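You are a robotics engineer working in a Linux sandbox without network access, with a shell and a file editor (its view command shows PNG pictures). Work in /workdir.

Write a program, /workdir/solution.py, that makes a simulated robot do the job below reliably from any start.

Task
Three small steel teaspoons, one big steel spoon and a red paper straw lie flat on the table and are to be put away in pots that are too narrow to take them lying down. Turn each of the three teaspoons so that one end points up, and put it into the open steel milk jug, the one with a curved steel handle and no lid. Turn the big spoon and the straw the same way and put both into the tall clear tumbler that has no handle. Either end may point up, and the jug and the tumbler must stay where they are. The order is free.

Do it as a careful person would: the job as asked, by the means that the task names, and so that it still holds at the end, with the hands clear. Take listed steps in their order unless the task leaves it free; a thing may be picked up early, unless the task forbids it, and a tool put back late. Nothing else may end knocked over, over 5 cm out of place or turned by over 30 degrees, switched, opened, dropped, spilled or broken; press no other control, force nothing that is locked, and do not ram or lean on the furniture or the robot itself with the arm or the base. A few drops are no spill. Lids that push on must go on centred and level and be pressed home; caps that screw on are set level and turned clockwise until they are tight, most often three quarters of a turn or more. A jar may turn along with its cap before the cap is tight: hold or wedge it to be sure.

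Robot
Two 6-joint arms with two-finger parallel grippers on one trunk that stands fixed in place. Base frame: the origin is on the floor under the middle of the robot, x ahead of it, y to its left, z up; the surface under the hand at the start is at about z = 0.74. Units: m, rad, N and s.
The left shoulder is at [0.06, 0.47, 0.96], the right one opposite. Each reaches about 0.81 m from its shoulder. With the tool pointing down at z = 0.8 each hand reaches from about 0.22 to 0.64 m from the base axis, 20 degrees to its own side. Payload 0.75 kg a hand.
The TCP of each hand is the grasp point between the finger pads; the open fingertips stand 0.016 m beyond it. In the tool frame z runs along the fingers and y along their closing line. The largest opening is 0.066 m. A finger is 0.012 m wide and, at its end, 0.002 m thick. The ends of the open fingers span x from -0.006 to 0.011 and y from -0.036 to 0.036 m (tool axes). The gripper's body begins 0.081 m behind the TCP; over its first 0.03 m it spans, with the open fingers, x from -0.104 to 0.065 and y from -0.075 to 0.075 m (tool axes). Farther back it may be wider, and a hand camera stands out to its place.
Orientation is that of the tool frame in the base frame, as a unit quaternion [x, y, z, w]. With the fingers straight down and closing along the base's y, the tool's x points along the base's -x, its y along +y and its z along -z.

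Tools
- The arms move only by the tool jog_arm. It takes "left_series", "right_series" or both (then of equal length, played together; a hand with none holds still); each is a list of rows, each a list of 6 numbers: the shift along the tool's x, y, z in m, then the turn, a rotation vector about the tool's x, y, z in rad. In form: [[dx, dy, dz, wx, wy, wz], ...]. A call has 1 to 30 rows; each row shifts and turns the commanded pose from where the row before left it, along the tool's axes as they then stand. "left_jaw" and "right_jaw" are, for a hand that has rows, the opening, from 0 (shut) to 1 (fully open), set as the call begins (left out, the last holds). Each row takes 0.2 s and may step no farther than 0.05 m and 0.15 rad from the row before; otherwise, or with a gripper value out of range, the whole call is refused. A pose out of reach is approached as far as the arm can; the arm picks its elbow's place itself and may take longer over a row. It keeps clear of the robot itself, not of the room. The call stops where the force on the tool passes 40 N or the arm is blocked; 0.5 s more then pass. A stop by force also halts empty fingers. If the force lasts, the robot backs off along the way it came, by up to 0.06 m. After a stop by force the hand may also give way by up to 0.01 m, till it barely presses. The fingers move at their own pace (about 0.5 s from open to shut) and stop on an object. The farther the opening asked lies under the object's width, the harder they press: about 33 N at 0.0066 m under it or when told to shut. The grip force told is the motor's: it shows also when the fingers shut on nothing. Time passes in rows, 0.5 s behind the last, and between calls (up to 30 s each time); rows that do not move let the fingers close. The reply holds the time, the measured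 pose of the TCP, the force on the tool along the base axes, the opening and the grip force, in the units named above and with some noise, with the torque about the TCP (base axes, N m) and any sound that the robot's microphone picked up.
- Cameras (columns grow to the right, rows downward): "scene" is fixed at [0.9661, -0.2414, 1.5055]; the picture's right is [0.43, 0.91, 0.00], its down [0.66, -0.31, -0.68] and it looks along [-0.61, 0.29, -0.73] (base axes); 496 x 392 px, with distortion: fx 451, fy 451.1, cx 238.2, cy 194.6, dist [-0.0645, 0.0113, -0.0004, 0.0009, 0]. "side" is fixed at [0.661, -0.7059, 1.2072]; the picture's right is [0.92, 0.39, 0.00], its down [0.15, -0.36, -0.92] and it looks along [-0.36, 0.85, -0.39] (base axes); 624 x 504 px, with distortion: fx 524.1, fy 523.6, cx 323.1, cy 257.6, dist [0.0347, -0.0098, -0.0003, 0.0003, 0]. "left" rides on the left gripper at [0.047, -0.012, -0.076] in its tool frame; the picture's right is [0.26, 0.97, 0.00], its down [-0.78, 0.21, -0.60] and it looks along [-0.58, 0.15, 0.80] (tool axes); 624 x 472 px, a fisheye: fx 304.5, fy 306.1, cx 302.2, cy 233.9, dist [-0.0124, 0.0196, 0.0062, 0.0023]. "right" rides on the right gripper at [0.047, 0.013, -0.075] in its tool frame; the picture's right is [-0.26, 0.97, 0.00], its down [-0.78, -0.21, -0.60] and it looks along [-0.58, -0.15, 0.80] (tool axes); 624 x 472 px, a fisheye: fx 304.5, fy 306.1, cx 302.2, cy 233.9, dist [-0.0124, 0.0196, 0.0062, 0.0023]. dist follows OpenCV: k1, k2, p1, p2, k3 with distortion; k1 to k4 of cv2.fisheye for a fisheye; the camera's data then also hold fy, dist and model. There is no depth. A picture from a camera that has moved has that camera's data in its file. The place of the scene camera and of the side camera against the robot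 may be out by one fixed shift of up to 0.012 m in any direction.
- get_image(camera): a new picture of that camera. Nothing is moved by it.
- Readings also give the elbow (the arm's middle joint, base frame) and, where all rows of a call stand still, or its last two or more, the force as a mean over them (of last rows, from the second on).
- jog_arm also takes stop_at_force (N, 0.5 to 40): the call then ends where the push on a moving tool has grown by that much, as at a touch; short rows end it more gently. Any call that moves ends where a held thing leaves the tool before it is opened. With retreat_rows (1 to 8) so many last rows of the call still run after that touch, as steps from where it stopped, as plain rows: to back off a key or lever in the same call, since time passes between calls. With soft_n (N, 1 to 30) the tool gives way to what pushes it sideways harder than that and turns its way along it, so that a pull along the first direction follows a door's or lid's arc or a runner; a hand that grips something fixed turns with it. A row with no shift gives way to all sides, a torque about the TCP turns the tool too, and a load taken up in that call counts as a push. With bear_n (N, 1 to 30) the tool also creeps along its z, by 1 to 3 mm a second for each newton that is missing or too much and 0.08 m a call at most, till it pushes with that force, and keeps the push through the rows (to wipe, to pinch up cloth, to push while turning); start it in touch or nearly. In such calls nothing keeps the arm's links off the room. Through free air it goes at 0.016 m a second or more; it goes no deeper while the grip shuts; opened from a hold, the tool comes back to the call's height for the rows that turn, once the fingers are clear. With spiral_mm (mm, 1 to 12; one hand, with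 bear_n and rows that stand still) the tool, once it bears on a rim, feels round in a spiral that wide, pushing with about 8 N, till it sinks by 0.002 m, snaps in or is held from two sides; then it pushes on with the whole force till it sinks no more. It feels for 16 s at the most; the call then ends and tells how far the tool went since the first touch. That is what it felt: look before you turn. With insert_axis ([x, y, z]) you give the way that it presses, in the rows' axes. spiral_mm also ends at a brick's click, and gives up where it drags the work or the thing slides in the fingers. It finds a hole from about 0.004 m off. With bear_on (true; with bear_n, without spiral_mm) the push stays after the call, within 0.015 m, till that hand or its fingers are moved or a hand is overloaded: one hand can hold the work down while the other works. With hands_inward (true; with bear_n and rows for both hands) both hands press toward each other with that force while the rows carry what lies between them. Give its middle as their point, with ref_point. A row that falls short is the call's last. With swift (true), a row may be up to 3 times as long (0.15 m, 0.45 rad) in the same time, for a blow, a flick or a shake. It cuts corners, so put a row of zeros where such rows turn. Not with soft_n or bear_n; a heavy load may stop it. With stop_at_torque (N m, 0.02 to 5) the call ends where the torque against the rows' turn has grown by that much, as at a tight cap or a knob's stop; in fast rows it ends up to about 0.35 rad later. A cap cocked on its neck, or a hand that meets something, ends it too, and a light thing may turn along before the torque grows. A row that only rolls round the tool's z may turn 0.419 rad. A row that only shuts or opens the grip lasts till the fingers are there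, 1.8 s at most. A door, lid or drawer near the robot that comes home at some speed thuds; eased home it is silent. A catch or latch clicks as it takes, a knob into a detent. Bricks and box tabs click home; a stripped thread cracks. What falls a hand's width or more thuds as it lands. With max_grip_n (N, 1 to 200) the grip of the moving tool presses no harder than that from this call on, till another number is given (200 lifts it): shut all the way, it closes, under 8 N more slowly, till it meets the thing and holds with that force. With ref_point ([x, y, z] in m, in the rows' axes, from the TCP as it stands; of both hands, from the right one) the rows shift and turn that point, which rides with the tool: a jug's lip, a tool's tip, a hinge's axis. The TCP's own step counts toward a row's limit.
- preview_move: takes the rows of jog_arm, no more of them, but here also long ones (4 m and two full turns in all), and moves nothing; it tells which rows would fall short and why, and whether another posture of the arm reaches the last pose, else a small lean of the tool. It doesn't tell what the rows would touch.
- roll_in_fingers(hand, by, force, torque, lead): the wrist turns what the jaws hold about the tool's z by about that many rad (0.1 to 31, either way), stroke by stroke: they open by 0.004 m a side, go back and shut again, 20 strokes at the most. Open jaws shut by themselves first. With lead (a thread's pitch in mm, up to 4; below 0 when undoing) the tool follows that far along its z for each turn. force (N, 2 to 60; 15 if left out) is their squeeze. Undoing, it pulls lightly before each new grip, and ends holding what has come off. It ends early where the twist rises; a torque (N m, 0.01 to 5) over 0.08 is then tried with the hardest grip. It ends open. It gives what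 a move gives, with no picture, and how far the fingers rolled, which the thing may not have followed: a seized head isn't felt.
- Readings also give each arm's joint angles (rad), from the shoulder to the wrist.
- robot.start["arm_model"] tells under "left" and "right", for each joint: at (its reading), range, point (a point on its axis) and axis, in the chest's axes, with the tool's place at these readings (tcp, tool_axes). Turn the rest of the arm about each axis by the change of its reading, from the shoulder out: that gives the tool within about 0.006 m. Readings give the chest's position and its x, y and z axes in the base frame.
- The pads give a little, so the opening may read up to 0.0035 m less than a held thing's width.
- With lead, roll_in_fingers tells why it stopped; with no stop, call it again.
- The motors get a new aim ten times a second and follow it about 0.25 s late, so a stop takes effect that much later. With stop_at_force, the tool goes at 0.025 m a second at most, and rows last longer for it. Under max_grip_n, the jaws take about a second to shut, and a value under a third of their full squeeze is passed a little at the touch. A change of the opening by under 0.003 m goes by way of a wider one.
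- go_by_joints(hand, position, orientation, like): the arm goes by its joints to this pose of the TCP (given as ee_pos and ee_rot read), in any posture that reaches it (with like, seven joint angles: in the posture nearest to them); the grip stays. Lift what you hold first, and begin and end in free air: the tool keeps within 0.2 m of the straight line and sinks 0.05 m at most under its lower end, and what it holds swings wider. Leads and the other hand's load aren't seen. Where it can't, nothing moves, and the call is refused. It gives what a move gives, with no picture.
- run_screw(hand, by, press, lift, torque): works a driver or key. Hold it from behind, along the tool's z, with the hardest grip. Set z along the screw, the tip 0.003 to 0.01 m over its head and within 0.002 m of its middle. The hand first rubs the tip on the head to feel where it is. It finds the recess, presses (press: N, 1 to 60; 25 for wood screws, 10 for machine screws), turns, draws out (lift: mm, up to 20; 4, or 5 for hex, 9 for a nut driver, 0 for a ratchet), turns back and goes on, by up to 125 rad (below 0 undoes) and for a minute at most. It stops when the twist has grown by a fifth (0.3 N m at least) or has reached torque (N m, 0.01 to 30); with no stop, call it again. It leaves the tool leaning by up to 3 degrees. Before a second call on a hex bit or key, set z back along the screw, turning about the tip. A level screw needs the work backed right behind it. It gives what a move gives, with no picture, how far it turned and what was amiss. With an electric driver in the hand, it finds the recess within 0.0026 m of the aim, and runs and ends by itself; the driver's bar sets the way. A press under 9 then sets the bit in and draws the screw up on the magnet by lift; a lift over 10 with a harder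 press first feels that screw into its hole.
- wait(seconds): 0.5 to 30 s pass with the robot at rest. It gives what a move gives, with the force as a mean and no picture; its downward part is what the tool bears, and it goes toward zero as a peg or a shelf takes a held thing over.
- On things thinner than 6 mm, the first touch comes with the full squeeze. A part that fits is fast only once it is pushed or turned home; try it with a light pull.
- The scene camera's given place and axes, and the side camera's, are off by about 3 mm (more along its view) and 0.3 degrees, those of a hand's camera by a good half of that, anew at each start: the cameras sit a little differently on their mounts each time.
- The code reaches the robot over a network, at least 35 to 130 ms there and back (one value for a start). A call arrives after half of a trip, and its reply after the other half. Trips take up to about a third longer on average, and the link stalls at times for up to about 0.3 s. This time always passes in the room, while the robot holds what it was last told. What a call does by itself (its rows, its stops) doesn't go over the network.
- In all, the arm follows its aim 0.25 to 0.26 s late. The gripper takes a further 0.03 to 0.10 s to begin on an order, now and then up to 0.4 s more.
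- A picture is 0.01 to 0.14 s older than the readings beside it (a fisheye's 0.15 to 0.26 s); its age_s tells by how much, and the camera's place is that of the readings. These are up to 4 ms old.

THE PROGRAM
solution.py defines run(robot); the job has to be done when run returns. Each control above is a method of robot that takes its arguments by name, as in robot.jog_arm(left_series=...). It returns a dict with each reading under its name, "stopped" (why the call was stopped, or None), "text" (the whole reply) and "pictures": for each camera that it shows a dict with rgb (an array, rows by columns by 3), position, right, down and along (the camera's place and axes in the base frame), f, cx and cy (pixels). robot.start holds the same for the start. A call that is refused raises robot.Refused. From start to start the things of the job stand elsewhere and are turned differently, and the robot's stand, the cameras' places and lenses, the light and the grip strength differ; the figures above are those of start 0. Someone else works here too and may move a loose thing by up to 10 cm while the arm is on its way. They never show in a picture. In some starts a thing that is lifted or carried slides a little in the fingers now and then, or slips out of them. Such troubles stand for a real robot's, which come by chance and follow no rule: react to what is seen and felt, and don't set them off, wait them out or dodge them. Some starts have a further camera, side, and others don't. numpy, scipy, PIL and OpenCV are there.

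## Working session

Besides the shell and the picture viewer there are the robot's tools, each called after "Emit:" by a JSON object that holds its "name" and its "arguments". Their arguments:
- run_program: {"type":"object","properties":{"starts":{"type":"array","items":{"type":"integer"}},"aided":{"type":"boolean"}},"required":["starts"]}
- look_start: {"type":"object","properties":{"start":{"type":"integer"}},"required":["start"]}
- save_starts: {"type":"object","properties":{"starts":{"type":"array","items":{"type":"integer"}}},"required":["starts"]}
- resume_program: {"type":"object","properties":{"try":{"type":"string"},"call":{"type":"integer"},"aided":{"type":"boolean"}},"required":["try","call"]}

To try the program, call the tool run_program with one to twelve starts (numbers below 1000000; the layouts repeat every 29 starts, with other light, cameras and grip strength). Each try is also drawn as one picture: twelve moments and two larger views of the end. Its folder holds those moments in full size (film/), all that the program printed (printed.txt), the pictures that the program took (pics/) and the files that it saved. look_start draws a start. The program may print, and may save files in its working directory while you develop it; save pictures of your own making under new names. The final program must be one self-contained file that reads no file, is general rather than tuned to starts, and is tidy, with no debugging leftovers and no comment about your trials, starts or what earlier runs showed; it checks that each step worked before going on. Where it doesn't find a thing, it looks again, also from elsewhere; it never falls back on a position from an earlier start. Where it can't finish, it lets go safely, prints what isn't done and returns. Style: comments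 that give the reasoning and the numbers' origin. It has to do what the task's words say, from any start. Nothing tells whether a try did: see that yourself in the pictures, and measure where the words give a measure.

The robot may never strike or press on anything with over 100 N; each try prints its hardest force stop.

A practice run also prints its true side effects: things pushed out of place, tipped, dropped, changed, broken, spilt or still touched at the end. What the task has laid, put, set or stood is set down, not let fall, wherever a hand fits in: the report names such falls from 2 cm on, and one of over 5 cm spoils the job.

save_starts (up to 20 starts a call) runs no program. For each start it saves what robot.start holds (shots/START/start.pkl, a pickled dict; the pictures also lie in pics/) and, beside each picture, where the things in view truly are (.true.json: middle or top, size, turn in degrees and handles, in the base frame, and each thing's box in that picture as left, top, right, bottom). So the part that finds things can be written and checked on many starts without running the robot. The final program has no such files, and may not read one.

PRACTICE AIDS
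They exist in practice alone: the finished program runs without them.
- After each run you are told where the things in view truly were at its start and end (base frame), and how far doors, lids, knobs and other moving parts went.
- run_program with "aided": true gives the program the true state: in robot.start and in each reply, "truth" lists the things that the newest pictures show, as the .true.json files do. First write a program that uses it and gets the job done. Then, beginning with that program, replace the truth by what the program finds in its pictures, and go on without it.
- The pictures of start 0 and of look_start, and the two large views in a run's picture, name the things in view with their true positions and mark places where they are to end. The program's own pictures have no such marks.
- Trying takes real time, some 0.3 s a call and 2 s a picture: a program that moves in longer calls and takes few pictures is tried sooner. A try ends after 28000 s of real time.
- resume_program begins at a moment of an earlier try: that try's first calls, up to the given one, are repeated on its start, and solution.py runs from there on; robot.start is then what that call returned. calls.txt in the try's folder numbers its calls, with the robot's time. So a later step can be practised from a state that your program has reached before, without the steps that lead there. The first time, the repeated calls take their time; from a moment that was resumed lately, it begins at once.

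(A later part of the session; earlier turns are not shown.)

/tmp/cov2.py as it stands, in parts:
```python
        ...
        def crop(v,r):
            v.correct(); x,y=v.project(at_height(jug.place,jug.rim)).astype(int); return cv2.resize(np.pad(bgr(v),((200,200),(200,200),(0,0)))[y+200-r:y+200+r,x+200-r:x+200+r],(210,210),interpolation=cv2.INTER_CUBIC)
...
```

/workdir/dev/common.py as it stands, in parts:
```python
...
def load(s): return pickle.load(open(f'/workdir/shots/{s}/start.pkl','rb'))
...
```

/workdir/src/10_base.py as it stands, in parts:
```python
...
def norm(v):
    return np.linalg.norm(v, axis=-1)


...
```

View /workdir/dev/endcrops.png

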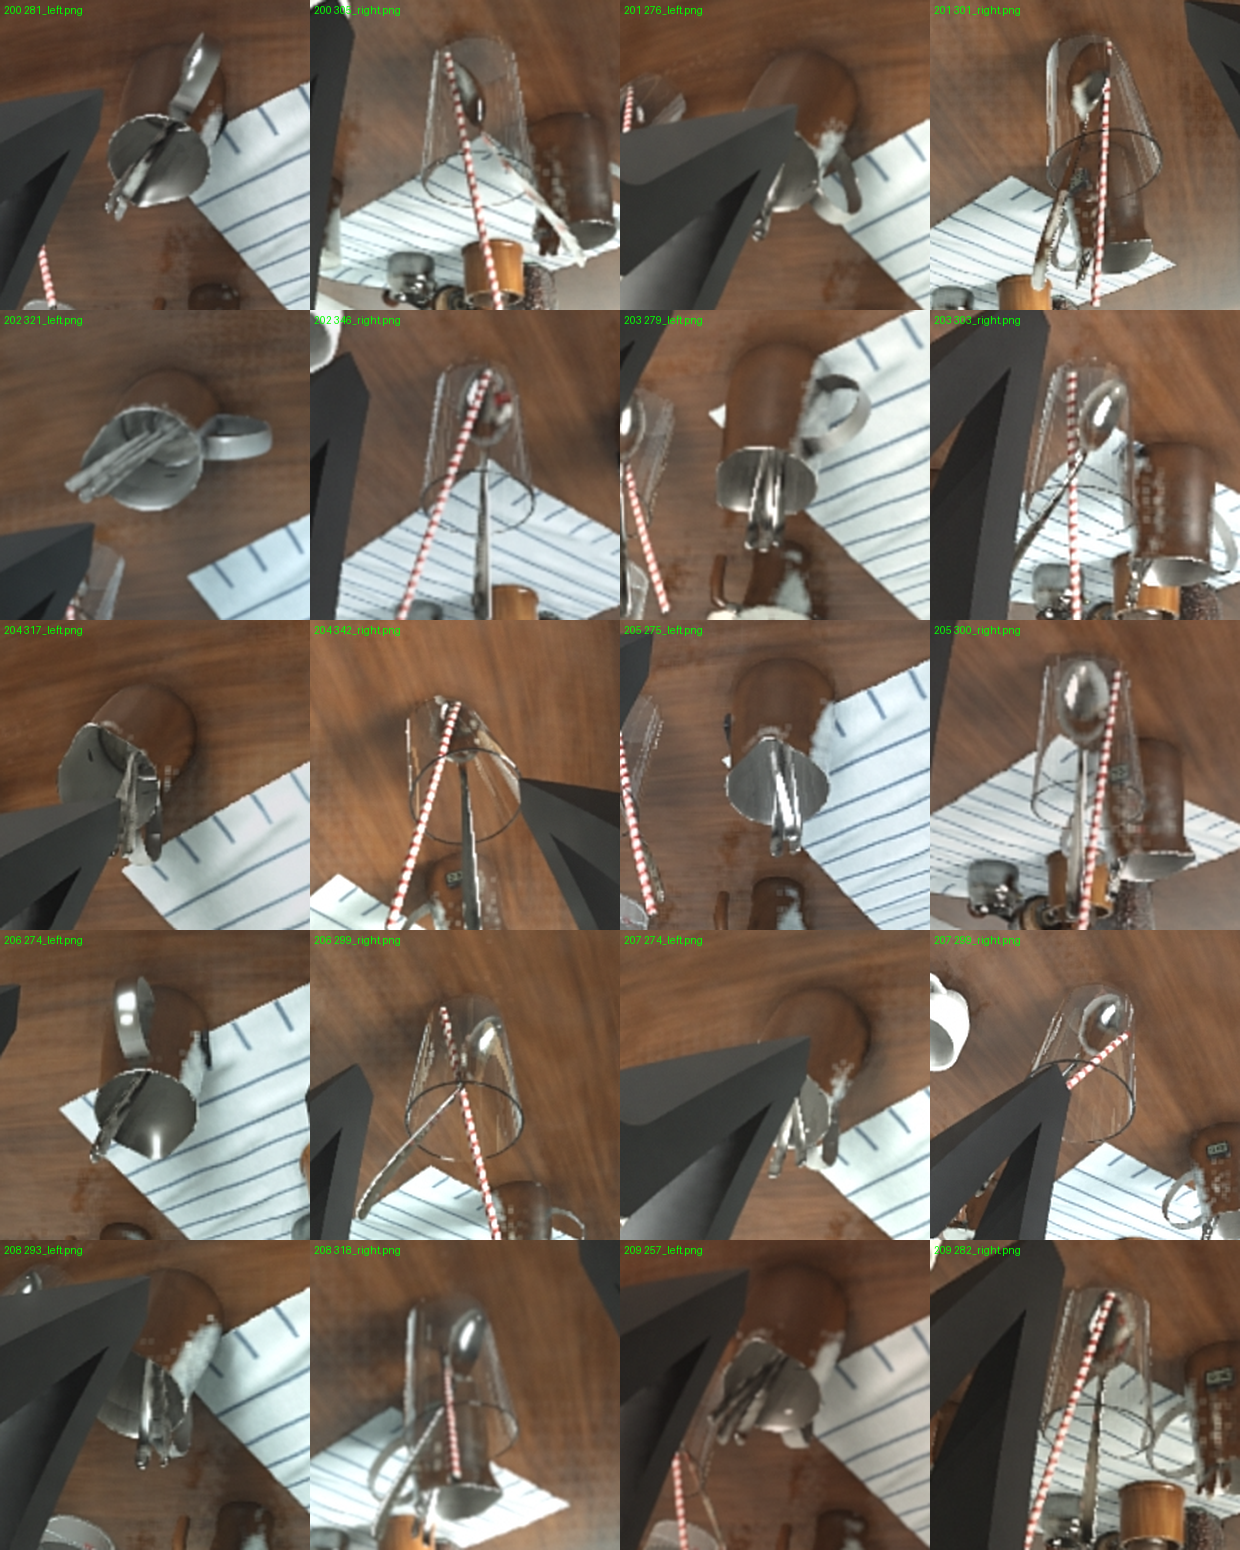

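```bash
cd /workdir && ls runs/015_start207/pics/*.png | xargs -n1 basename | sort -n | tail -42 | tr '\n' ' '; cat > dev/crops.py <<'EOF'
import sys, glob, json, os, numpy as np
from PIL import Image, ImageDraw
d=sys.argv[1]; c=json.loads(sys.argv[2]); names=sys.argv[3:]
def proj(j,p):
    d=np.array(p)-np.array(j['position']); r=np.array([d@j['right'],d@j['down'],d@j['along']])
    if j.get('model')=='fisheye':
        o=np.hypot(r[0],r[1]); a=np.arctan2(o,r[2]); f=r[:2]*a/o
    else: f=r[:2]/r[2]
    return f*j['f']+[j['cx'],j['cy']], np.linalg.norm(d)
tiles=[]
for n in names:
    f=glob.glob(f'{d}/pics/{int(n):03d}_*.png')[0]
    j=json.load(open(f[:-4]+'.json'))
    px,dist=proj(j,[*c,0.84]); h=int(j['f']*0.13/dist)
    im=Image.open(f).convert('RGB').crop((int(px[0]-h),int(px[1]-h),int(px[0]+h),int(px[1]+h))).resize((320,320),Image.LANCZOS)
    if j.get('model')=='fisheye': im=im.rotate(180)
    ImageDraw.Draw(im).text((4,4),os.path.basename(f),fill=(0,255,0)); tiles.append(np.array(im))
while len(tiles)%4: tiles.append(0*tiles[0])
Image.fromarray(np.vstack([np.hstack(tiles[i:i+4]) for i in range(0,len(tiles),4)])).save('dev/crops.png')
EOF
```

```text
096_left.png 097_right.png 098_scene.png 099_side.png 103_left.png 117_right.png 120_right.png 136_left.png 137_right.png 138_scene.png 139_side.png 142_left.png 156_right.png 159_right.png 175_left.png 176_right.png 177_scene.png 178_side.png 181_right.png 193_right.png 197_right.png 211_left.png 214_left.png 229_left.png 235_right.png 248_left.png 251_left.png 265_left.png 271_left.png 274_left.png 277_left.png 281_left.png 285_left.png 288_left.png 292_right.png 295_right.png 299_right.png 302_right.png 306_right.png 309_right.png 311_scene.png 312_side.png 
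```

```bash
cd /workdir && python3 dev/crops.py runs/015_start207 '[0.562,-0.192]' 211 214 229 248 251 265 274 277 295 302 311 312
```

```text
(no output)
```

View /workdir/dev/crops.png

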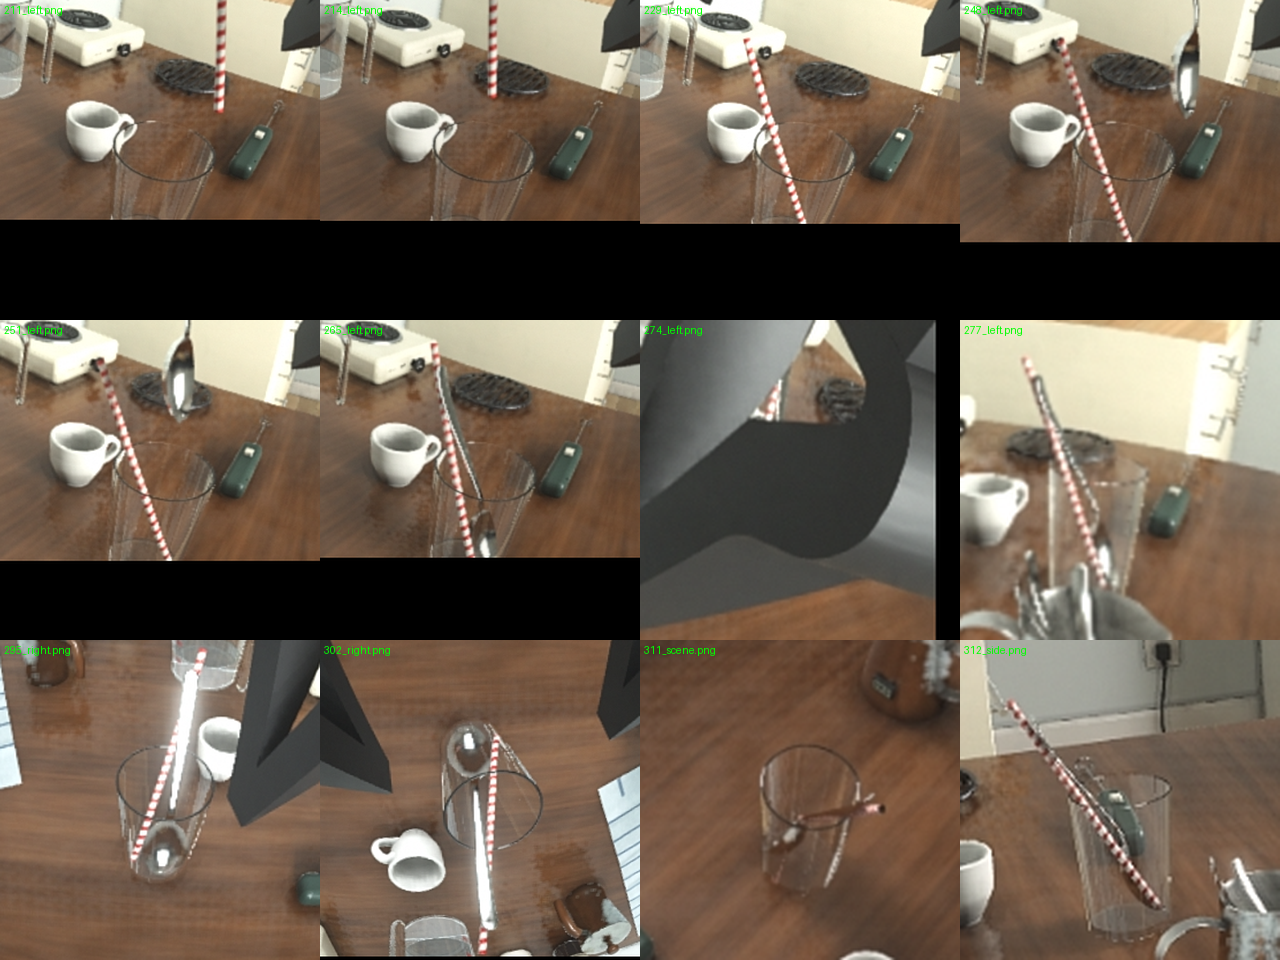

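```bash
cd /workdir && for s in 202 204 205 207; do echo "== $s"; ls runs/015_start$s/pics/*.png | xargs -n1 basename | sort -n | sed 's/.png//' | tr '\n' ' ' | cut -c1-1100; echo; done
```

```text
== 202
000_left 000_right 000_scene 000_side 007_left 010_left 014_left 018_left 023_left 027_left 030_right 034_right 037_right 041_right 046_right 050_right 052_scene 053_side 059_left 079_left 083_left 086_left 090_left 095_left 098_left 103_right 106_right 110_right 113_right 118_right 121_right 123_scene 124_side 129_left 143_right 146_right 161_left 162_right 163_scene 164_side 167_left 182_right 185_right 200_left 201_right 202_scene 203_side 206_left 220_right 224_right 239_left 240_right 241_scene 242_side 245_right 258_left 261_left 276_left 281_right 295_left 298_left 313_left 318_left 321_left 325_left 328_left 332_left 335_left 339_right 342_right 346_right 349_right 353_right 356_right 358_scene 359_side 

== 204
000_left 000_right 000_scene 000_side 007_left 010_left 014_left 018_left 023_left 027_left 030_right 034_right 038_right 042_right 047_right 051_right 053_scene 054_side 060_left 075_right 079_right 096_left 097_right 098_scene 099_side 103_left 116_left 120_left 123_left 126_left 130_left 134_left 138_left 142_right 145_right 149_right 152_right 157_right 160_right 162_scene 163_side 168_right 181_left 185_left 200_left 201_right 202_scene 203_side 206_left 219_right 222_right 237_left 238_right 239_scene 240_side 243_right 256_left 259_left 274_left 279_right 292_left 295_left 309_left 314_left 317_left 321_left 324_left 328_left 331_left 335_right 338_right 342_right 345_right 349_right 352_right 354_scene 355_side 

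== 205
000_left 000_right 000_scene 000_side 007_left 010_left 014_left 018_left 023_left 027_left 030_right 034_right 037_right 041_right 046_right 050_right 052_scene 053_side 058_left 074_right 077_right 094_left 095_right 096_scene 097_side 101_left 118_right 121_right 137_left 138_right 139_scene 140_side 143_left 157_right 160_right 176_left 177_right 178_scene 179_side 182_right 194_right 197_right 211_left 214_left 229_left 234_right 249_left 252_left 266_left 272_left 275_left 278_left 282_left 286_left 289_left 293_right 296_right 300_right 303_right 307_right 310_right 312_scene 313_side 

== 207
000_left 000_right 000_scene 000_side 007_left 010_left 014_left 018_left 023_left 027_left 030_right 034_right 037_right 041_right 046_right 050_right 052_scene 053_side 059_left 076_right 079_right 096_left 097_right 098_scene 099_side 103_left 117_right 120_right 136_left 137_right 138_scene 139_side 142_left 156_right 159_right 175_left 176_right 177_scene 178_side 181_right 193_right 197_right 211_left 214_left 229_left 235_right 248_left 251_left 265_left 271_left 274_left 277_left 281_left 285_left 288_left 292_right 295_right 299_right 302_right 306_right 309_right 311_scene 312_side 
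```

```bash
cd /workdir && python3 - <<'EOF'
from PIL import Image, ImageDraw
import numpy as np
rows=[(204,['103_left','116_left','098_scene','162_scene']),(205,['182_right','194_right','197_right','178_scene']),(207,['181_right','193_right','197_right','177_scene'])]
out=[]
for s,ns in rows:
    t=[]
    for n in ns:
        im=Image.open(f'runs/015_start{s}/pics/{n}.png').convert('RGB').resize((400,304),Image.LANCZOS)
        ImageDraw.Draw(im).text((4,4),f'{s} {n}',fill=(0,255,0)); t.append(np.array(im))
    out.append(np.hstack(t))
Image.fromarray(np.vstack(out)).save('dev/crops.png')
EOF
```

```text
(no output)
```

View /workdir/dev/crops.png

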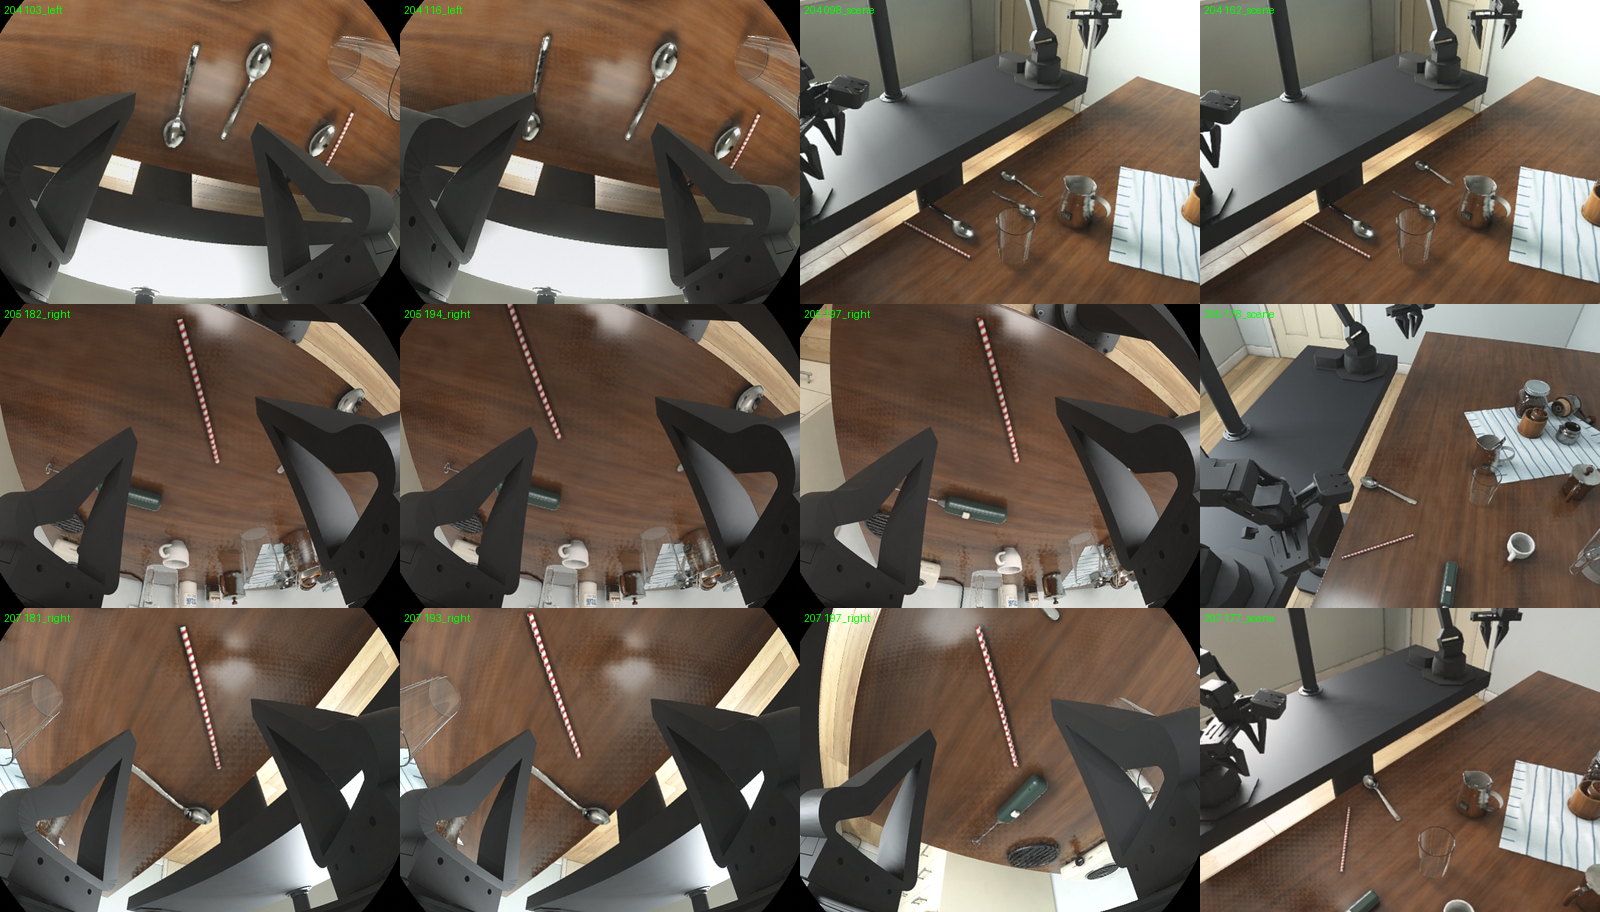

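Emit:
{"name": "run_program", "arguments": {"starts": [500,501,502,503,504,505,506,507,508], "aided": false}}

```text
start 500: the program ran to its end; ended at 501 s after 263 calls; force stops 0; side effects: none; picture: runs/016_start500/film.png
truly, at the start (base frame, m): teaspoon middle [0.33, -0.028, 0.747], turned -53.0 degrees; steel milk jug middle [0.527, -0.017, 0.795], turned -89.0 degrees; teaspoon middle [0.392, 0.077, 0.747], turned 170.0 degrees; teaspoon middle [0.342, 0.173, 0.747], turned 30.0 degrees; dessert spoon middle [0.311, -0.14, 0.749], turned 9.0 degrees; tall tumbler middle [0.601, -0.134, 0.798], turned 95.0 degrees; paper straw middle [0.48, -0.26, 0.743], turned -172.0 degrees; frother switch middle [0.525, -0.41, 0.769], slid to 0.0 (shut 0.0, open 0.008); battery milk frother middle [0.525, -0.399, 0.753], turned -90.0 degrees; espresso cup middle [0.68, -0.27, 0.768], turned -120.0 degrees
truly, at the end (base frame, m): teaspoon middle [0.53, -0.002, 0.808], turned 165.0 degrees; steel milk jug middle [0.527, -0.017, 0.795], turned -89.0 degrees; teaspoon middle [0.543, -0.005, 0.811], turned 154.0 degrees; teaspoon middle [0.541, 0.001, 0.811], turned 166.0 degrees; dessert spoon middle [0.622, -0.136, 0.832], turned -178.0 degrees; tall tumbler middle [0.601, -0.134, 0.798], turned 95.0 degrees; paper straw middle [0.625, -0.123, 0.839], turned -10.0 degrees; frother switch middle [0.525, -0.41, 0.769], slid to 0.0 (shut 0.0, open 0.008); battery milk frother middle [0.525, -0.399, 0.753], turned -90.0 degrees; frother whisk middle [0.525, -0.53, 0.753], turned to -0.0 degrees (shut 0.0, open 360.0)
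truly, parts that move: frother switch slides from 0 (shut) to 8 (open) mm: 0 at the start, 0 to 0 on the way, 0 at the end; frother whisk turns from 0 (shut) to 360 (open) degrees: -0 at the start, -0 to -0 on the way, -0 at the end; moka pot lid turns from 0 (shut) to 112 (open) degrees: -0 at the start, -0 to -0 on the way, -0 at the end
All five things are put away.

start 501: the program ran to its end; ended at 511 s after 262 calls; force stops 0; side effects: none; picture: runs/016_start501/film.png
truly, at the start (base frame, m): teaspoon middle [0.37, 0.06, 0.747], turned 0.0 degrees; steel milk jug middle [0.528, 0.13, 0.795], turned 0.0 degrees; teaspoon middle [0.351, 0.142, 0.747], turned 10.0 degrees; teaspoon middle [0.339, 0.361, 0.747], turned 42.0 degrees; dessert spoon middle [0.359, -0.012, 0.749], turned -179.0 degrees; tall tumbler middle [0.591, 0.021, 0.798], turned -28.0 degrees; paper straw middle [0.415, -0.193, 0.743], turned 122.0 degrees
truly, at the end (base frame, m): teaspoon middle [0.527, 0.131, 0.811], turned -179.0 degrees; steel milk jug middle [0.528, 0.13, 0.795], turned 0.0 degrees; teaspoon middle [0.524, 0.126, 0.811], turned 173.0 degrees; teaspoon middle [0.515, 0.131, 0.809], turned 173.0 degrees; dessert spoon middle [0.606, 0.035, 0.832], turned -145.0 degrees; tall tumbler middle [0.591, 0.021, 0.798], turned -28.0 degrees; paper straw middle [0.582, 0.042, 0.837], turned 134.0 degrees; frother switch middle [0.525, -0.31, 0.769], slid to 0.0 (shut 0.0, open 0.008); frother whisk middle [0.525, -0.43, 0.753], turned to -0.0 degrees (shut 0.0, open 360.0); battery milk frother middle [0.525, -0.299, 0.753], turned -90.0 degrees
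truly, parts that move: frother switch slides from 0 (shut) to 8 (open) mm: 0 at the start, 0 to 0 on the way, 0 at the end; frother whisk turns from 0 (shut) to 360 (open) degrees: -0 at the start, -0 to -0 on the way, -0 at the end; moka pot lid turns from 0 (shut) to 112 (open) degrees: -0 at the start, -0 to -0 on the way, -0 at the end; hot plate dial turns from -170 (shut) to 0 (open) degrees: -170 at the start, -170 to -170 on the way, -170 at the end
All five things are put away.

start 502: the program ran to its end; ended at 626 s after 320 calls; force stops 0; side effects: none; picture: runs/016_start502/film.png
truly, at the start (base frame, m): teaspoon middle [0.32, -0.04, 0.747], turned 0.0 degrees; steel milk jug middle [0.478, 0.03, 0.795], turned 0.0 degrees; teaspoon middle [0.329, 0.038, 0.747], turned -28.0 degrees; teaspoon middle [0.406, 0.212, 0.747], turned 107.0 degrees; dessert spoon middle [0.278, -0.134, 0.749], turned 0.0 degrees; tall tumbler middle [0.556, -0.127, 0.798], turned 7.0 degrees; paper straw middle [0.357, -0.242, 0.743], turned -14.0 degrees; frother switch middle [0.475, -0.41, 0.769], slid to 0.0 (shut 0.0, open 0.008); battery milk frother middle [0.475, -0.399, 0.753], turned -90.0 degrees; espresso cup middle [0.63, -0.27, 0.768], turned -120.0 degrees; frother whisk middle [0.475, -0.53, 0.753], turned to -0.0 degrees (shut 0.0, open 360.0)
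truly, at the end (base frame, m): teaspoon middle [0.455, 0.016, 0.811], turned 92.0 degrees; steel milk jug middle [0.478, 0.03, 0.795], turned 0.0 degrees; teaspoon middle [0.466, 0.024, 0.809], turned 102.0 degrees; teaspoon middle [0.46, 0.013, 0.811], turned 102.0 degrees; dessert spoon middle [0.569, -0.111, 0.832], turned -130.0 degrees; tall tumbler middle [0.556, -0.127, 0.798], turned 7.0 degrees; paper straw middle [0.579, -0.115, 0.84], turned 66.0 degrees; frother switch middle [0.475, -0.41, 0.769], slid to 0.0 (shut 0.0, open 0.008); battery milk frother middle [0.475, -0.399, 0.753], turned -90.0 degrees; frother whisk middle [0.475, -0.53, 0.753], turned to -0.0 degrees (shut 0.0, open 360.0); jar lid middle [0.681, 0.358, 0.863], turned 8.0 degrees
truly, parts that move: frother switch slides from 0 (shut) to 8 (open) mm: 0 at the start, 0 to 0 on the way, 0 at the end; frother whisk turns from 0 (shut) to 360 (open) degrees: -0 at the start, -0 to -0 on the way, -0 at the end; moka pot lid turns from 0 (shut) to 112 (open) degrees: -0 at the start, -0 to -0 on the way, -0 at the end; hot plate dial turns from -170 (shut) to 0 (open) degrees: -170 at the start, -170 to -170 on the way, -170 at the end
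the fingers missed the straw
the straw isn't where it was
All five things are put away.

start 503: the program ran to its end; ended at 781 s after 382 calls; force stops 0; side effects: none; picture: runs/016_start503/film.png
truly, at the start (base frame, m): teaspoon middle [0.37, -0.021, 0.747], turned -10.0 degrees; steel milk jug middle [0.52, -0.017, 0.795], turned 2.0 degrees; teaspoon middle [0.399, 0.08, 0.747], turned 11.0 degrees; teaspoon middle [0.388, 0.222, 0.747], turned 97.0 degrees; dessert spoon middle [0.342, -0.11, 0.749], turned 162.0 degrees; tall tumbler middle [0.661, -0.055, 0.798], turned -36.0 degrees; paper straw middle [0.476, -0.302, 0.743], turned 93.0 degrees; frother switch middle [0.525, -0.41, 0.769], slid to 0.0 (shut 0.0, open 0.008); battery milk frother middle [0.525, -0.399, 0.753], turned -90.0 degrees; espresso cup middle [0.68, -0.27, 0.768], turned -120.0 degrees
truly, at the end (base frame, m): teaspoon middle [0.514, -0.025, 0.811], turned 148.0 degrees; steel milk jug middle [0.52, -0.017, 0.795], turned 2.0 degrees; teaspoon middle [0.518, -0.02, 0.811], turned 151.0 degrees; teaspoon middle [0.294, 0.189, 0.748], turned 109.0 degrees; dessert spoon middle [0.67, -0.037, 0.832], turned -124.0 degrees; tall tumbler middle [0.661, -0.055, 0.798], turned -36.0 degrees; paper straw middle [0.685, -0.064, 0.84], turned 11.0 degrees; frother switch middle [0.525, -0.41, 0.769], slid to 0.0 (shut 0.0, open 0.008); battery milk frother middle [0.525, -0.399, 0.753], turned -90.0 degrees; frother whisk middle [0.525, -0.53, 0.753], turned to -0.0 degrees (shut 0.0, open 360.0)
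truly, parts that move: frother switch slides from 0 (shut) to 8 (open) mm: 0 at the start, 0 to 0 on the way, 0 at the end; frother whisk turns from 0 (shut) to 360 (open) degrees: -0 at the start, -0 to -0 on the way, -0 at the end; moka pot lid turns from 0 (shut) to 112 (open) degrees: -0 at the start, -0 to -0 on the way, -0 at the end; hot plate dial turns from -170 (shut) to 0 (open) degrees: -170 at the start, -170 to -170 on the way, -170 at the end
the fingers missed the teaspoon
the left arm stopped: stopped in row 9 (left hand): the held thing left the tool; the commanded pose is now the measured one
Not done: 1 x teaspoon not seen to go into the jug

start 504: the program ran to its end; ended at 637 s after 335 calls; force stops 0; side effects: none; picture: runs/016_start504/film.png
truly, at the start (base frame, m): teaspoon middle [0.329, 0.012, 0.747], turned -2.0 degrees; steel milk jug middle [0.478, 0.08, 0.795], turned 0.0 degrees; teaspoon middle [0.301, 0.08, 0.747], turned 13.0 degrees; teaspoon middle [0.339, 0.213, 0.747], turned -44.0 degrees; dessert spoon middle [0.242, -0.101, 0.749], turned 14.0 degrees; tall tumbler middle [0.488, -0.054, 0.798], turned -156.0 degrees; paper straw middle [0.334, -0.272, 0.743], turned -29.0 degrees; frother switch middle [0.475, -0.36, 0.769], slid to 0.0 (shut 0.0, open 0.008); battery milk frother middle [0.475, -0.349, 0.753], turned -90.0 degrees
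truly, at the end (base frame, m): steel milk jug middle [0.478, 0.08, 0.795], turned 0.0 degrees; teaspoon middle [0.455, 0.066, 0.811], turned 95.0 degrees; teaspoon middle [0.459, 0.063, 0.811], turned 105.0 degrees; dessert spoon middle [0.509, -0.05, 0.832], turned -164.0 degrees; tall tumbler middle [0.488, -0.054, 0.798], turned -156.0 degrees; paper straw middle [0.51, -0.039, 0.839], turned -2.0 degrees; frother switch middle [0.475, -0.36, 0.769], slid to 0.0 (shut 0.0, open 0.008); battery milk frother middle [0.475, -0.349, 0.753], turned -90.0 degrees; frother whisk middle [0.475, -0.48, 0.753], turned to -0.0 degrees (shut 0.0, open 360.0); jar lid middle [0.681, 0.408, 0.863], turned 8.0 degrees
truly, parts that move: frother switch slides from 0 (shut) to 8 (open) mm: 0 at the start, 0 to 0 on the way, 0 at the end; frother whisk turns from 0 (shut) to 360 (open) degrees: -0 at the start, -0 to -0 on the way, -0 at the end; moka pot lid turns from 0 (shut) to 112 (open) degrees: -0 at the start, -0 to -0 on the way, -0 at the end; hot plate dial turns from -170 (shut) to 0 (open) degrees: -170 at the start, -170 to -170 on the way, -170 at the end
the right arm stopped: stopped in row 8 (right hand): the held thing left the tool; the commanded pose is now the measured one
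All five things are put away.

start 505: the program ran to its end; ended at 500 s after 264 calls; force stops 0; side effects: none; picture: runs/016_start505/film.png
truly, at the start (base frame, m): teaspoon middle [0.288, -0.013, 0.747], turned 6.0 degrees; steel milk jug middle [0.509, 0.112, 0.795], turned 78.0 degrees; teaspoon middle [0.31, 0.1, 0.747], turned 0.0 degrees; teaspoon middle [0.232, 0.222, 0.747], turned -116.0 degrees; dessert spoon middle [0.337, -0.124, 0.749], turned -166.0 degrees; tall tumbler middle [0.569, -0.031, 0.798], turned 71.0 degrees; paper straw middle [0.367, -0.273, 0.743], turned 57.0 degrees
truly, at the end (base frame, m): teaspoon middle [0.505, 0.094, 0.805], turned 120.0 degrees; steel milk jug middle [0.509, 0.112, 0.795], turned 77.0 degrees; teaspoon middle [0.508, 0.08, 0.81], turned 109.0 degrees; teaspoon middle [0.505, 0.075, 0.811], turned 96.0 degrees; dessert spoon middle [0.57, -0.009, 0.833], turned -108.0 degrees; tall tumbler middle [0.569, -0.031, 0.798], turned 71.0 degrees; paper straw middle [0.595, -0.025, 0.84], turned -126.0 degrees; frother switch middle [0.475, -0.36, 0.769], slid to 0.0 (shut 0.0, open 0.008); battery milk frother middle [0.475, -0.349, 0.753], turned -90.0 degrees; frother whisk middle [0.475, -0.48, 0.753], turned to -0.0 degrees (shut 0.0, open 360.0); jar lid middle [0.681, 0.408, 0.863], turned 8.0 degrees
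truly, parts that move: frother switch slides from 0 (shut) to 8 (open) mm: 0 at the start, 0 to 0 on the way, 0 at the end; frother whisk turns from 0 (shut) to 360 (open) degrees: -0 at the start, -0 to -0 on the way, -0 at the end; moka pot lid turns from 0 (shut) to 112 (open) degrees: -0 at the start, -0 to -0 on the way, -0 at the end; hot plate dial turns from -170 (shut) to 0 (open) degrees: -170 at the start, -170 to -170 on the way, -170 at the end
All five things are put away.

start 506: the program ran to its end; ended at 544 s after 280 calls; force stops 0; side effects: none; picture: runs/016_start506/film.png
truly, at the start (base frame, m): teaspoon middle [0.389, 0.016, 0.747], turned 97.0 degrees; steel milk jug middle [0.501, 0.115, 0.795], turned 170.0 degrees; teaspoon middle [0.272, 0.131, 0.747], turned -79.0 degrees; teaspoon middle [0.365, 0.303, 0.747], turned 119.0 degrees; dessert spoon middle [0.323, -0.116, 0.749], turned -177.0 degrees; tall tumbler middle [0.503, -0.06, 0.798], turned -77.0 degrees; paper straw middle [0.337, -0.274, 0.743], turned 83.0 degrees; frother switch middle [0.525, -0.36, 0.769], slid to 0.0 (shut 0.0, open 0.008); battery milk frother middle [0.525, -0.349, 0.753], turned -90.0 degrees
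truly, at the end (base frame, m): teaspoon middle [0.538, 0.108, 0.81], turned 173.0 degrees; steel milk jug middle [0.501, 0.115, 0.795], turned 170.0 degrees; teaspoon middle [0.523, 0.105, 0.807], turned -179.0 degrees; teaspoon middle [0.532, 0.106, 0.809], turned 170.0 degrees; dessert spoon middle [0.506, -0.039, 0.832], turned -106.0 degrees; tall tumbler middle [0.503, -0.06, 0.798], turned -77.0 degrees; paper straw middle [0.526, -0.061, 0.837], turned -23.0 degrees; frother switch middle [0.525, -0.36, 0.769], slid to 0.0 (shut 0.0, open 0.008); battery milk frother middle [0.525, -0.349, 0.753], turned -90.0 degrees; frother whisk middle [0.525, -0.48, 0.753], turned to -0.0 degrees (shut 0.0, open 360.0)
truly, parts that move: frother switch slides from 0 (shut) to 8 (open) mm: 0 at the start, 0 to 0 on the way, 0 at the end; frother whisk turns from 0 (shut) to 360 (open) degrees: -0 at the start, -0 to -0 on the way, -0 at the end; moka pot lid turns from 0 (shut) to 112 (open) degrees: -0 at the start, -0 to -0 on the way, -0 at the end
All five things are put away.

start 507: the program ran to its end; ended at 500 s after 262 calls; force stops 0; side effects: none; picture: runs/016_start507/film.png
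truly, at the start (base frame, m): teaspoon middle [0.37, 0.01, 0.747], turned 0.0 degrees; steel milk jug middle [0.558, 0.086, 0.795], turned -40.0 degrees; teaspoon middle [0.359, 0.115, 0.747], turned 23.0 degrees; teaspoon middle [0.474, 0.272, 0.747], turned 91.0 degrees; dessert spoon middle [0.324, -0.09, 0.749], turned 21.0 degrees; tall tumbler middle [0.552, -0.152, 0.798], turned -171.0 degrees; paper straw middle [0.373, -0.276, 0.743], turned -133.0 degrees; frother switch middle [0.525, -0.36, 0.769], slid to 0.0 (shut 0.0, open 0.008); battery milk frother middle [0.525, -0.349, 0.753], turned -90.0 degrees
truly, at the end (base frame, m): teaspoon middle [0.542, 0.086, 0.81], turned 99.0 degrees; steel milk jug middle [0.558, 0.086, 0.795], turned -40.0 degrees; teaspoon middle [0.554, 0.086, 0.811], turned 128.0 degrees; teaspoon middle [0.551, 0.081, 0.812], turned 112.0 degrees; dessert spoon middle [0.561, -0.133, 0.831], turned -112.0 degrees; tall tumbler middle [0.552, -0.152, 0.798], turned -171.0 degrees; paper straw middle [0.575, -0.155, 0.837], turned -27.0 degrees; frother switch middle [0.525, -0.36, 0.769], slid to 0.0 (shut 0.0, open 0.008); battery milk frother middle [0.525, -0.349, 0.753], turned -90.0 degrees; frother whisk middle [0.525, -0.48, 0.753], turned to -0.0 degrees (shut 0.0, open 360.0)
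truly, parts that move: frother switch slides from 0 (shut) to 8 (open) mm: 0 at the start, 0 to 0 on the way, 0 at the end; frother whisk turns from 0 (shut) to 360 (open) degrees: -0 at the start, -0 to -0 on the way, -0 at the end; moka pot lid turns from 0 (shut) to 112 (open) degrees: -0 at the start, -0 to -0 on the way, -0 at the end; hot plate dial turns from -170 (shut) to 0 (open) degrees: -170 at the start, -170 to -170 on the way, -170 at the end
All five things are put away.

start 508: the program ran to its end; ended at 517 s after 276 calls; force stops 0; side effects: none; picture: runs/016_start508/film.png
truly, at the start (base frame, m): teaspoon middle [0.396, 0.1, 0.747], turned -18.0 degrees; steel milk jug middle [0.587, 0.19, 0.796], turned 51.0 degrees; teaspoon middle [0.4, 0.226, 0.747], turned -157.0 degrees; teaspoon middle [0.394, 0.348, 0.747], turned -137.0 degrees; dessert spoon middle [0.317, -0.016, 0.749], turned -173.0 degrees; tall tumbler middle [0.545, -0.013, 0.798], turned 154.0 degrees; paper straw middle [0.288, -0.145, 0.743], turned -13.0 degrees
truly, at the end (base frame, m): teaspoon middle [0.589, 0.166, 0.811], turned -169.0 degrees; steel milk jug middle [0.592, 0.188, 0.796], turned 51.0 degrees; teaspoon middle [0.581, 0.178, 0.809], turned 165.0 degrees; teaspoon middle [0.595, 0.172, 0.812], turned -175.0 degrees; dessert spoon middle [0.561, 0.0, 0.832], turned -141.0 degrees; tall tumbler middle [0.545, -0.013, 0.798], turned 154.0 degrees; paper straw middle [0.567, -0.018, 0.837], turned -33.0 degrees; frother switch middle [0.525, -0.31, 0.769], slid to 0.0 (shut 0.0, open 0.008); frother whisk middle [0.525, -0.43, 0.753], turned to -0.0 degrees (shut 0.0, open 360.0); battery milk frother middle [0.525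, -0.299, 0.753], turned -90.0 degrees
truly, parts that move: frother switch slides from 0 (shut) to 8 (open) mm: 0 at the start, 0 to 0 on the way, 0 at the end; frother whisk turns from 0 (shut) to 360 (open) degrees: -0 at the start, -0 to -0 on the way, -0 at the end; moka pot lid turns from 0 (shut) to 112 (open) degrees: -0 at the start, -0 to -0 on the way, -0 at the end; hot plate dial turns from -170 (shut) to 0 (open) degrees: -170 at the start, -170 to -170 on the way, -170 at the end
the fingers missed the teaspoon
All five things are put away.
```

View /workdir/runs/016_start503/film.png

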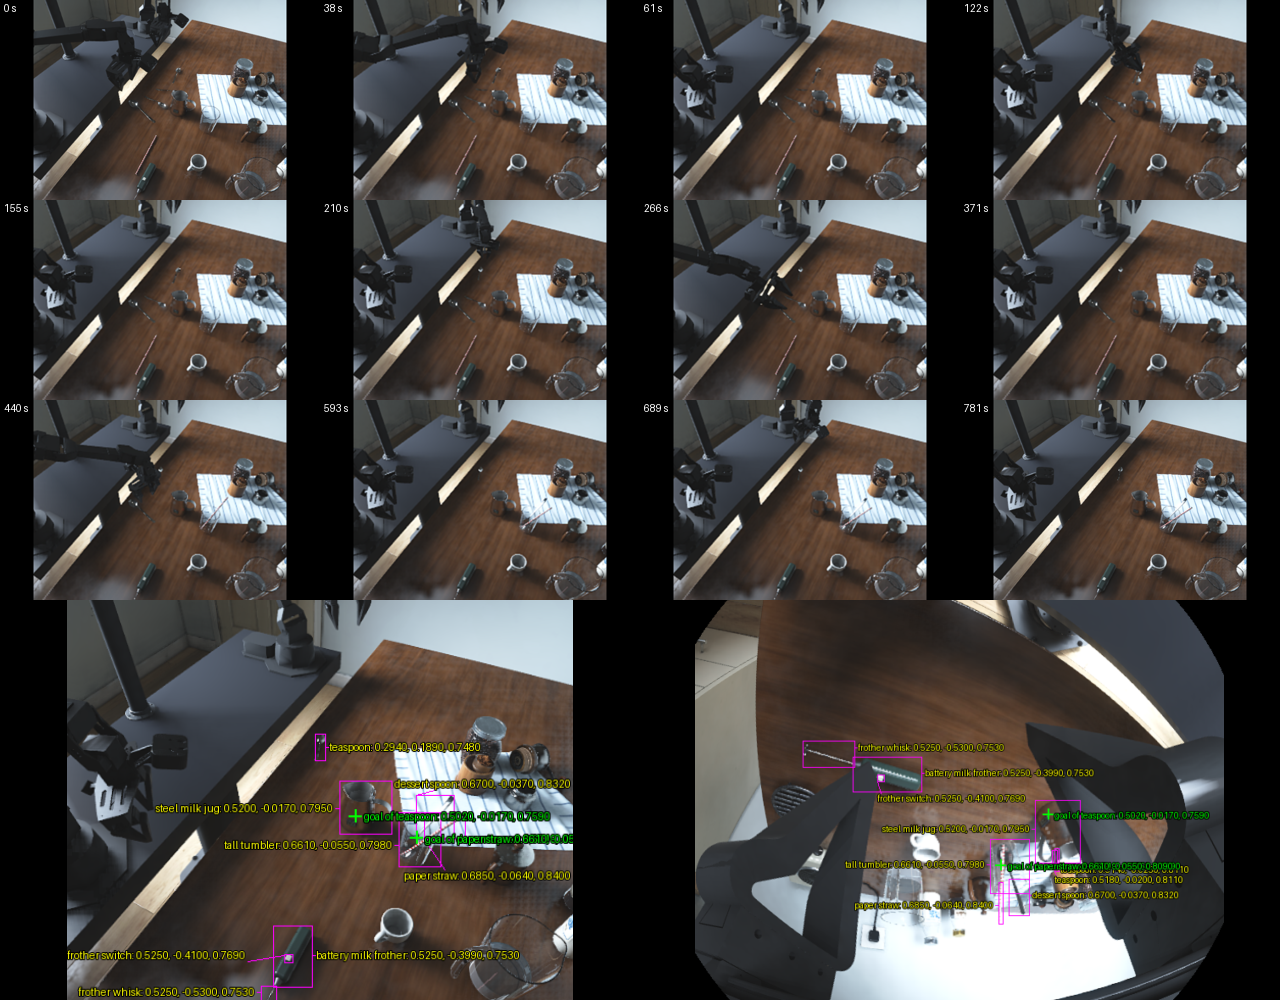

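```bash
cd /workdir; ls runs/016_start503/pics/*.png | xargs -n1 basename | sort -n | sed 's/.png//' | tr '\n' ' '; echo; cat dev/rec.py; sed -n 1,60p dev/run_views.py; cat runs/016_start503/pics/$(ls runs/016_start503/pics | grep left.json | tail -1)
```

```text
000_left 000_right 000_scene 000_side 007_left 010_left 014_left 018_left 023_left 027_left 030_right 034_right 038_right 042_right 047_right 051_right 053_scene 054_side 060_left 075_right 079_right 095_left 097_right 098_scene 099_side 103_left 116_left 119_left 133_left 136_left 140_left 143_left 148_left 151_left 156_right 159_right 162_right 166_right 170_right 174_right 176_scene 177_side 182_left 195_right 199_right 214_left 215_right 216_scene 217_side 220_right 233_left 236_left 251_left 257_right 271_left 274_left 289_left 294_left 297_left 300_left 304_left 308_left 311_left 315_right 318_right 321_right 325_right 329_right 332_right 334_scene 335_side 340_left 343_left 346_left 349_left 353_left 356_left 360_right 363_right 366_right 369_right 373_right 376_right 378_scene 379_side 384_left 387_left 390_left 393_left 397_left 400_left 404_right 407_right 411_right 414_right 418_right 421_right 423_scene 424_side 


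import pickle, time, traceback
LOG = []; EV = []; OUT = open('out.txt', 'w'); POST = []
np.set_printoptions(precision=3, suppress=True, linewidth=250)
NOSIDE = False
def nocam(st): return dict(st, pictures={k: v for k, v in st['pictures'].items() if k != 'side'}) if NOSIDE else st
class Recorder:
    def __init__(s, robot): s._r = robot; s.start = nocam(robot.start); s.Refused = robot.Refused; LOG.append(('start', {}, robot.start))
    def __getattr__(s, n):
        f = getattr(s._r, n)
        def g(**kw):
            r = f(**kw); LOG.append((n, kw, r)); return r
        return g
def brief(x):
    if isinstance(x, Arm): return x.name
    if isinstance(x, Thing): return f'<{x.kind.name} {x.place} {np.degrees(x.heading):.0f} s{x.score:.2f}>'
    if isinstance(x, Pot): return f'<{x.name} {x.place}>'
    if isinstance(x, Hold): return f'<hold tip {x.tip*1000} pitch {np.degrees(x.pitch):.1f}>'
    if isinstance(x, Plan): return f'<plan {x.cost:.1f} {x.arm.name} {np.array(x.grasp)} {x.direct}>'
    if isinstance(x, Insertion): return f'<ins {x.cost:.1f} h{np.degrees(x.heading):.0f} {x.inside}>'
    if isinstance(x, (list, tuple)): return '[' + ' '.join(brief(v) for v in x[:9]) + ']'
    if isinstance(x, (float, np.floating)): return f'{x:.3f}'
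    if isinstance(x, np.ndarray): return str(x) if x.size < 8 else 'arr'
    if isinstance(x, (bool, np.bool_, int, str, type(None))): return str(x)
    return '.'
def traced(f, name, when=lambda *a, **k: True):
    def g(*a, **k):
        n = len(LOG)
        try: r = f(*a, **k)
        except Setback as e:
            print(n, len(LOG), name, 'SETBACK', e, file=OUT, flush=True); raise
        if name in ('Job.insert','Job.pick','Job.lay') and LOG[-1][2].get('stopped'): print('  stopped', LOG[-1][2]['stopped'], file=OUT)
        if when(*a, **k):
            print(n, len(LOG), name, brief(r), file=OUT, flush=True)
            if name in ('sight_hold', 'Job.pick', 'Job.insert', 'Job.sight_pot', 'Job.sight_from_above'):
                import copy
                EV.append((name, n, len(LOG), [copy.deepcopy({k: v for k, v in vars(x).items() if k != 'tries'}) if isinstance(x, (Thing, Pot, Hold)) else x.name if isinstance(x, Arm) else None for x in a], dict(vars(r[0])) if name == 'sight_hold' else None))
        return r
    return g
_ft = find_things
def find_things(views, pots, area, kinds, least):
    f = _ft(views, pots, area, kinds, min(least, .22))
    if any(t.score <= least for t in f): print(0, 0, 'weak', brief([t for t in f if t.score <= least][:2]), file=OUT)
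    return [t for t in f if t.score > least]
for _n in TRACE_F if 'TRACE_F' in globals() else ('calibrate', 'table_edge', 'find_things', 'fit_rim', 'plan_pick', 'sight_hold', 'sight_standing', 'plan_laying'):
    if _n in globals(): globals()[_n] = traced(globals()[_n], _n)
plan_insertion = traced(plan_insertion, 'plan_insertion', lambda arm, room, pot, hold, *a, **k: hold is arm.held)
for _n in ('survey', 'sight_from_above', 'pick', 'lay', 'insert', 'stray_beside', 'sight_over_pot'):
    if hasattr(Job, _n): setattr(Job, _n, traced(getattr(Job, _n), 'Job.' + _n))
_send = Arm.send
def send(s, *a, **k):
    try: return _send(s, *a, **k)
    finally: POST.append((len(LOG), s.name, s.aim.copy(), s.reading.copy(), s.drag.copy(), s.trim.copy(), s.kin.inverse(*s.command)))
Arm.send = send
_init = Job.__init__
def init(s, robot): _init(s, robot); globals()['JOB'] = s
Job.__init__ = init
_run = run
def run(robot):
    t = time.process_time()
    try: _run(Recorder(robot))
    except Exception: traceback.print_exc(file=OUT); print('CRASH', traceback.format_exc().splitlines()[-1])
    finally:
        print('cpu', round(time.process_time() - t), file=OUT); OUT.close(); pickle.dump(LOG, open('log.pkl', 'wb'))
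        for e in EV:
            for d in e[3] + [e[4]]:
                if isinstance(d, dict):
                    if 'kind' in d and not isinstance(d['kind'], str): d['kind'] = d['kind'].name
                    d.pop('contents', None)
        pickle.dump(dict(arms=[a.errors for a in JOB.arms], fixed=JOB.fixed, ev=EV, post=POST, clutter=JOB.clutter), open('state.pkl', 'wb'))
from off import *
def load_run(name):
    d='/workdir/runs/'+name
    arms,V,T=views_of(d+'/log.pkl'); S=pickle.load(open(d+'/state.pkl','rb'))
    for a,e in zip(arms,S['arms']): a.errors[:]=e
    for v in V:
        if v.cam in S['fixed']: v.error[:]=S['fixed'][v.cam]
        v.correct()
    return arms,{(v.call if v.call else v.cam):v for v in V},S
def pose_in(v,name):
    arm,rd,gap=[s for s in v.states if s[0].name==name][0]
    return arm.pose(rd+arm.errors[:6])
def dots(im,v,P,col,r=1,sc=1):
    for p in v.project(np.asarray(P,float)): cv2.circle(im,(int((p[0]+.5)*sc),int((p[1]+.5)*sc)),r,col,-1)
{"position": [0.196, 0.4695, 1.0871], "right": [0.4355, 0.8997, -0.0285], "down": [0.6307, -0.2823, 0.7228], "along": [0.6422, -0.3328, -0.6905], "f": 304.5, "cx": 302.2, "cy": 233.9, "fy": 306.1, "dist": [-0.0124, 0.0196, 0.0062, 0.0023], "model": "fisheye", "age_s": 0.206}
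```

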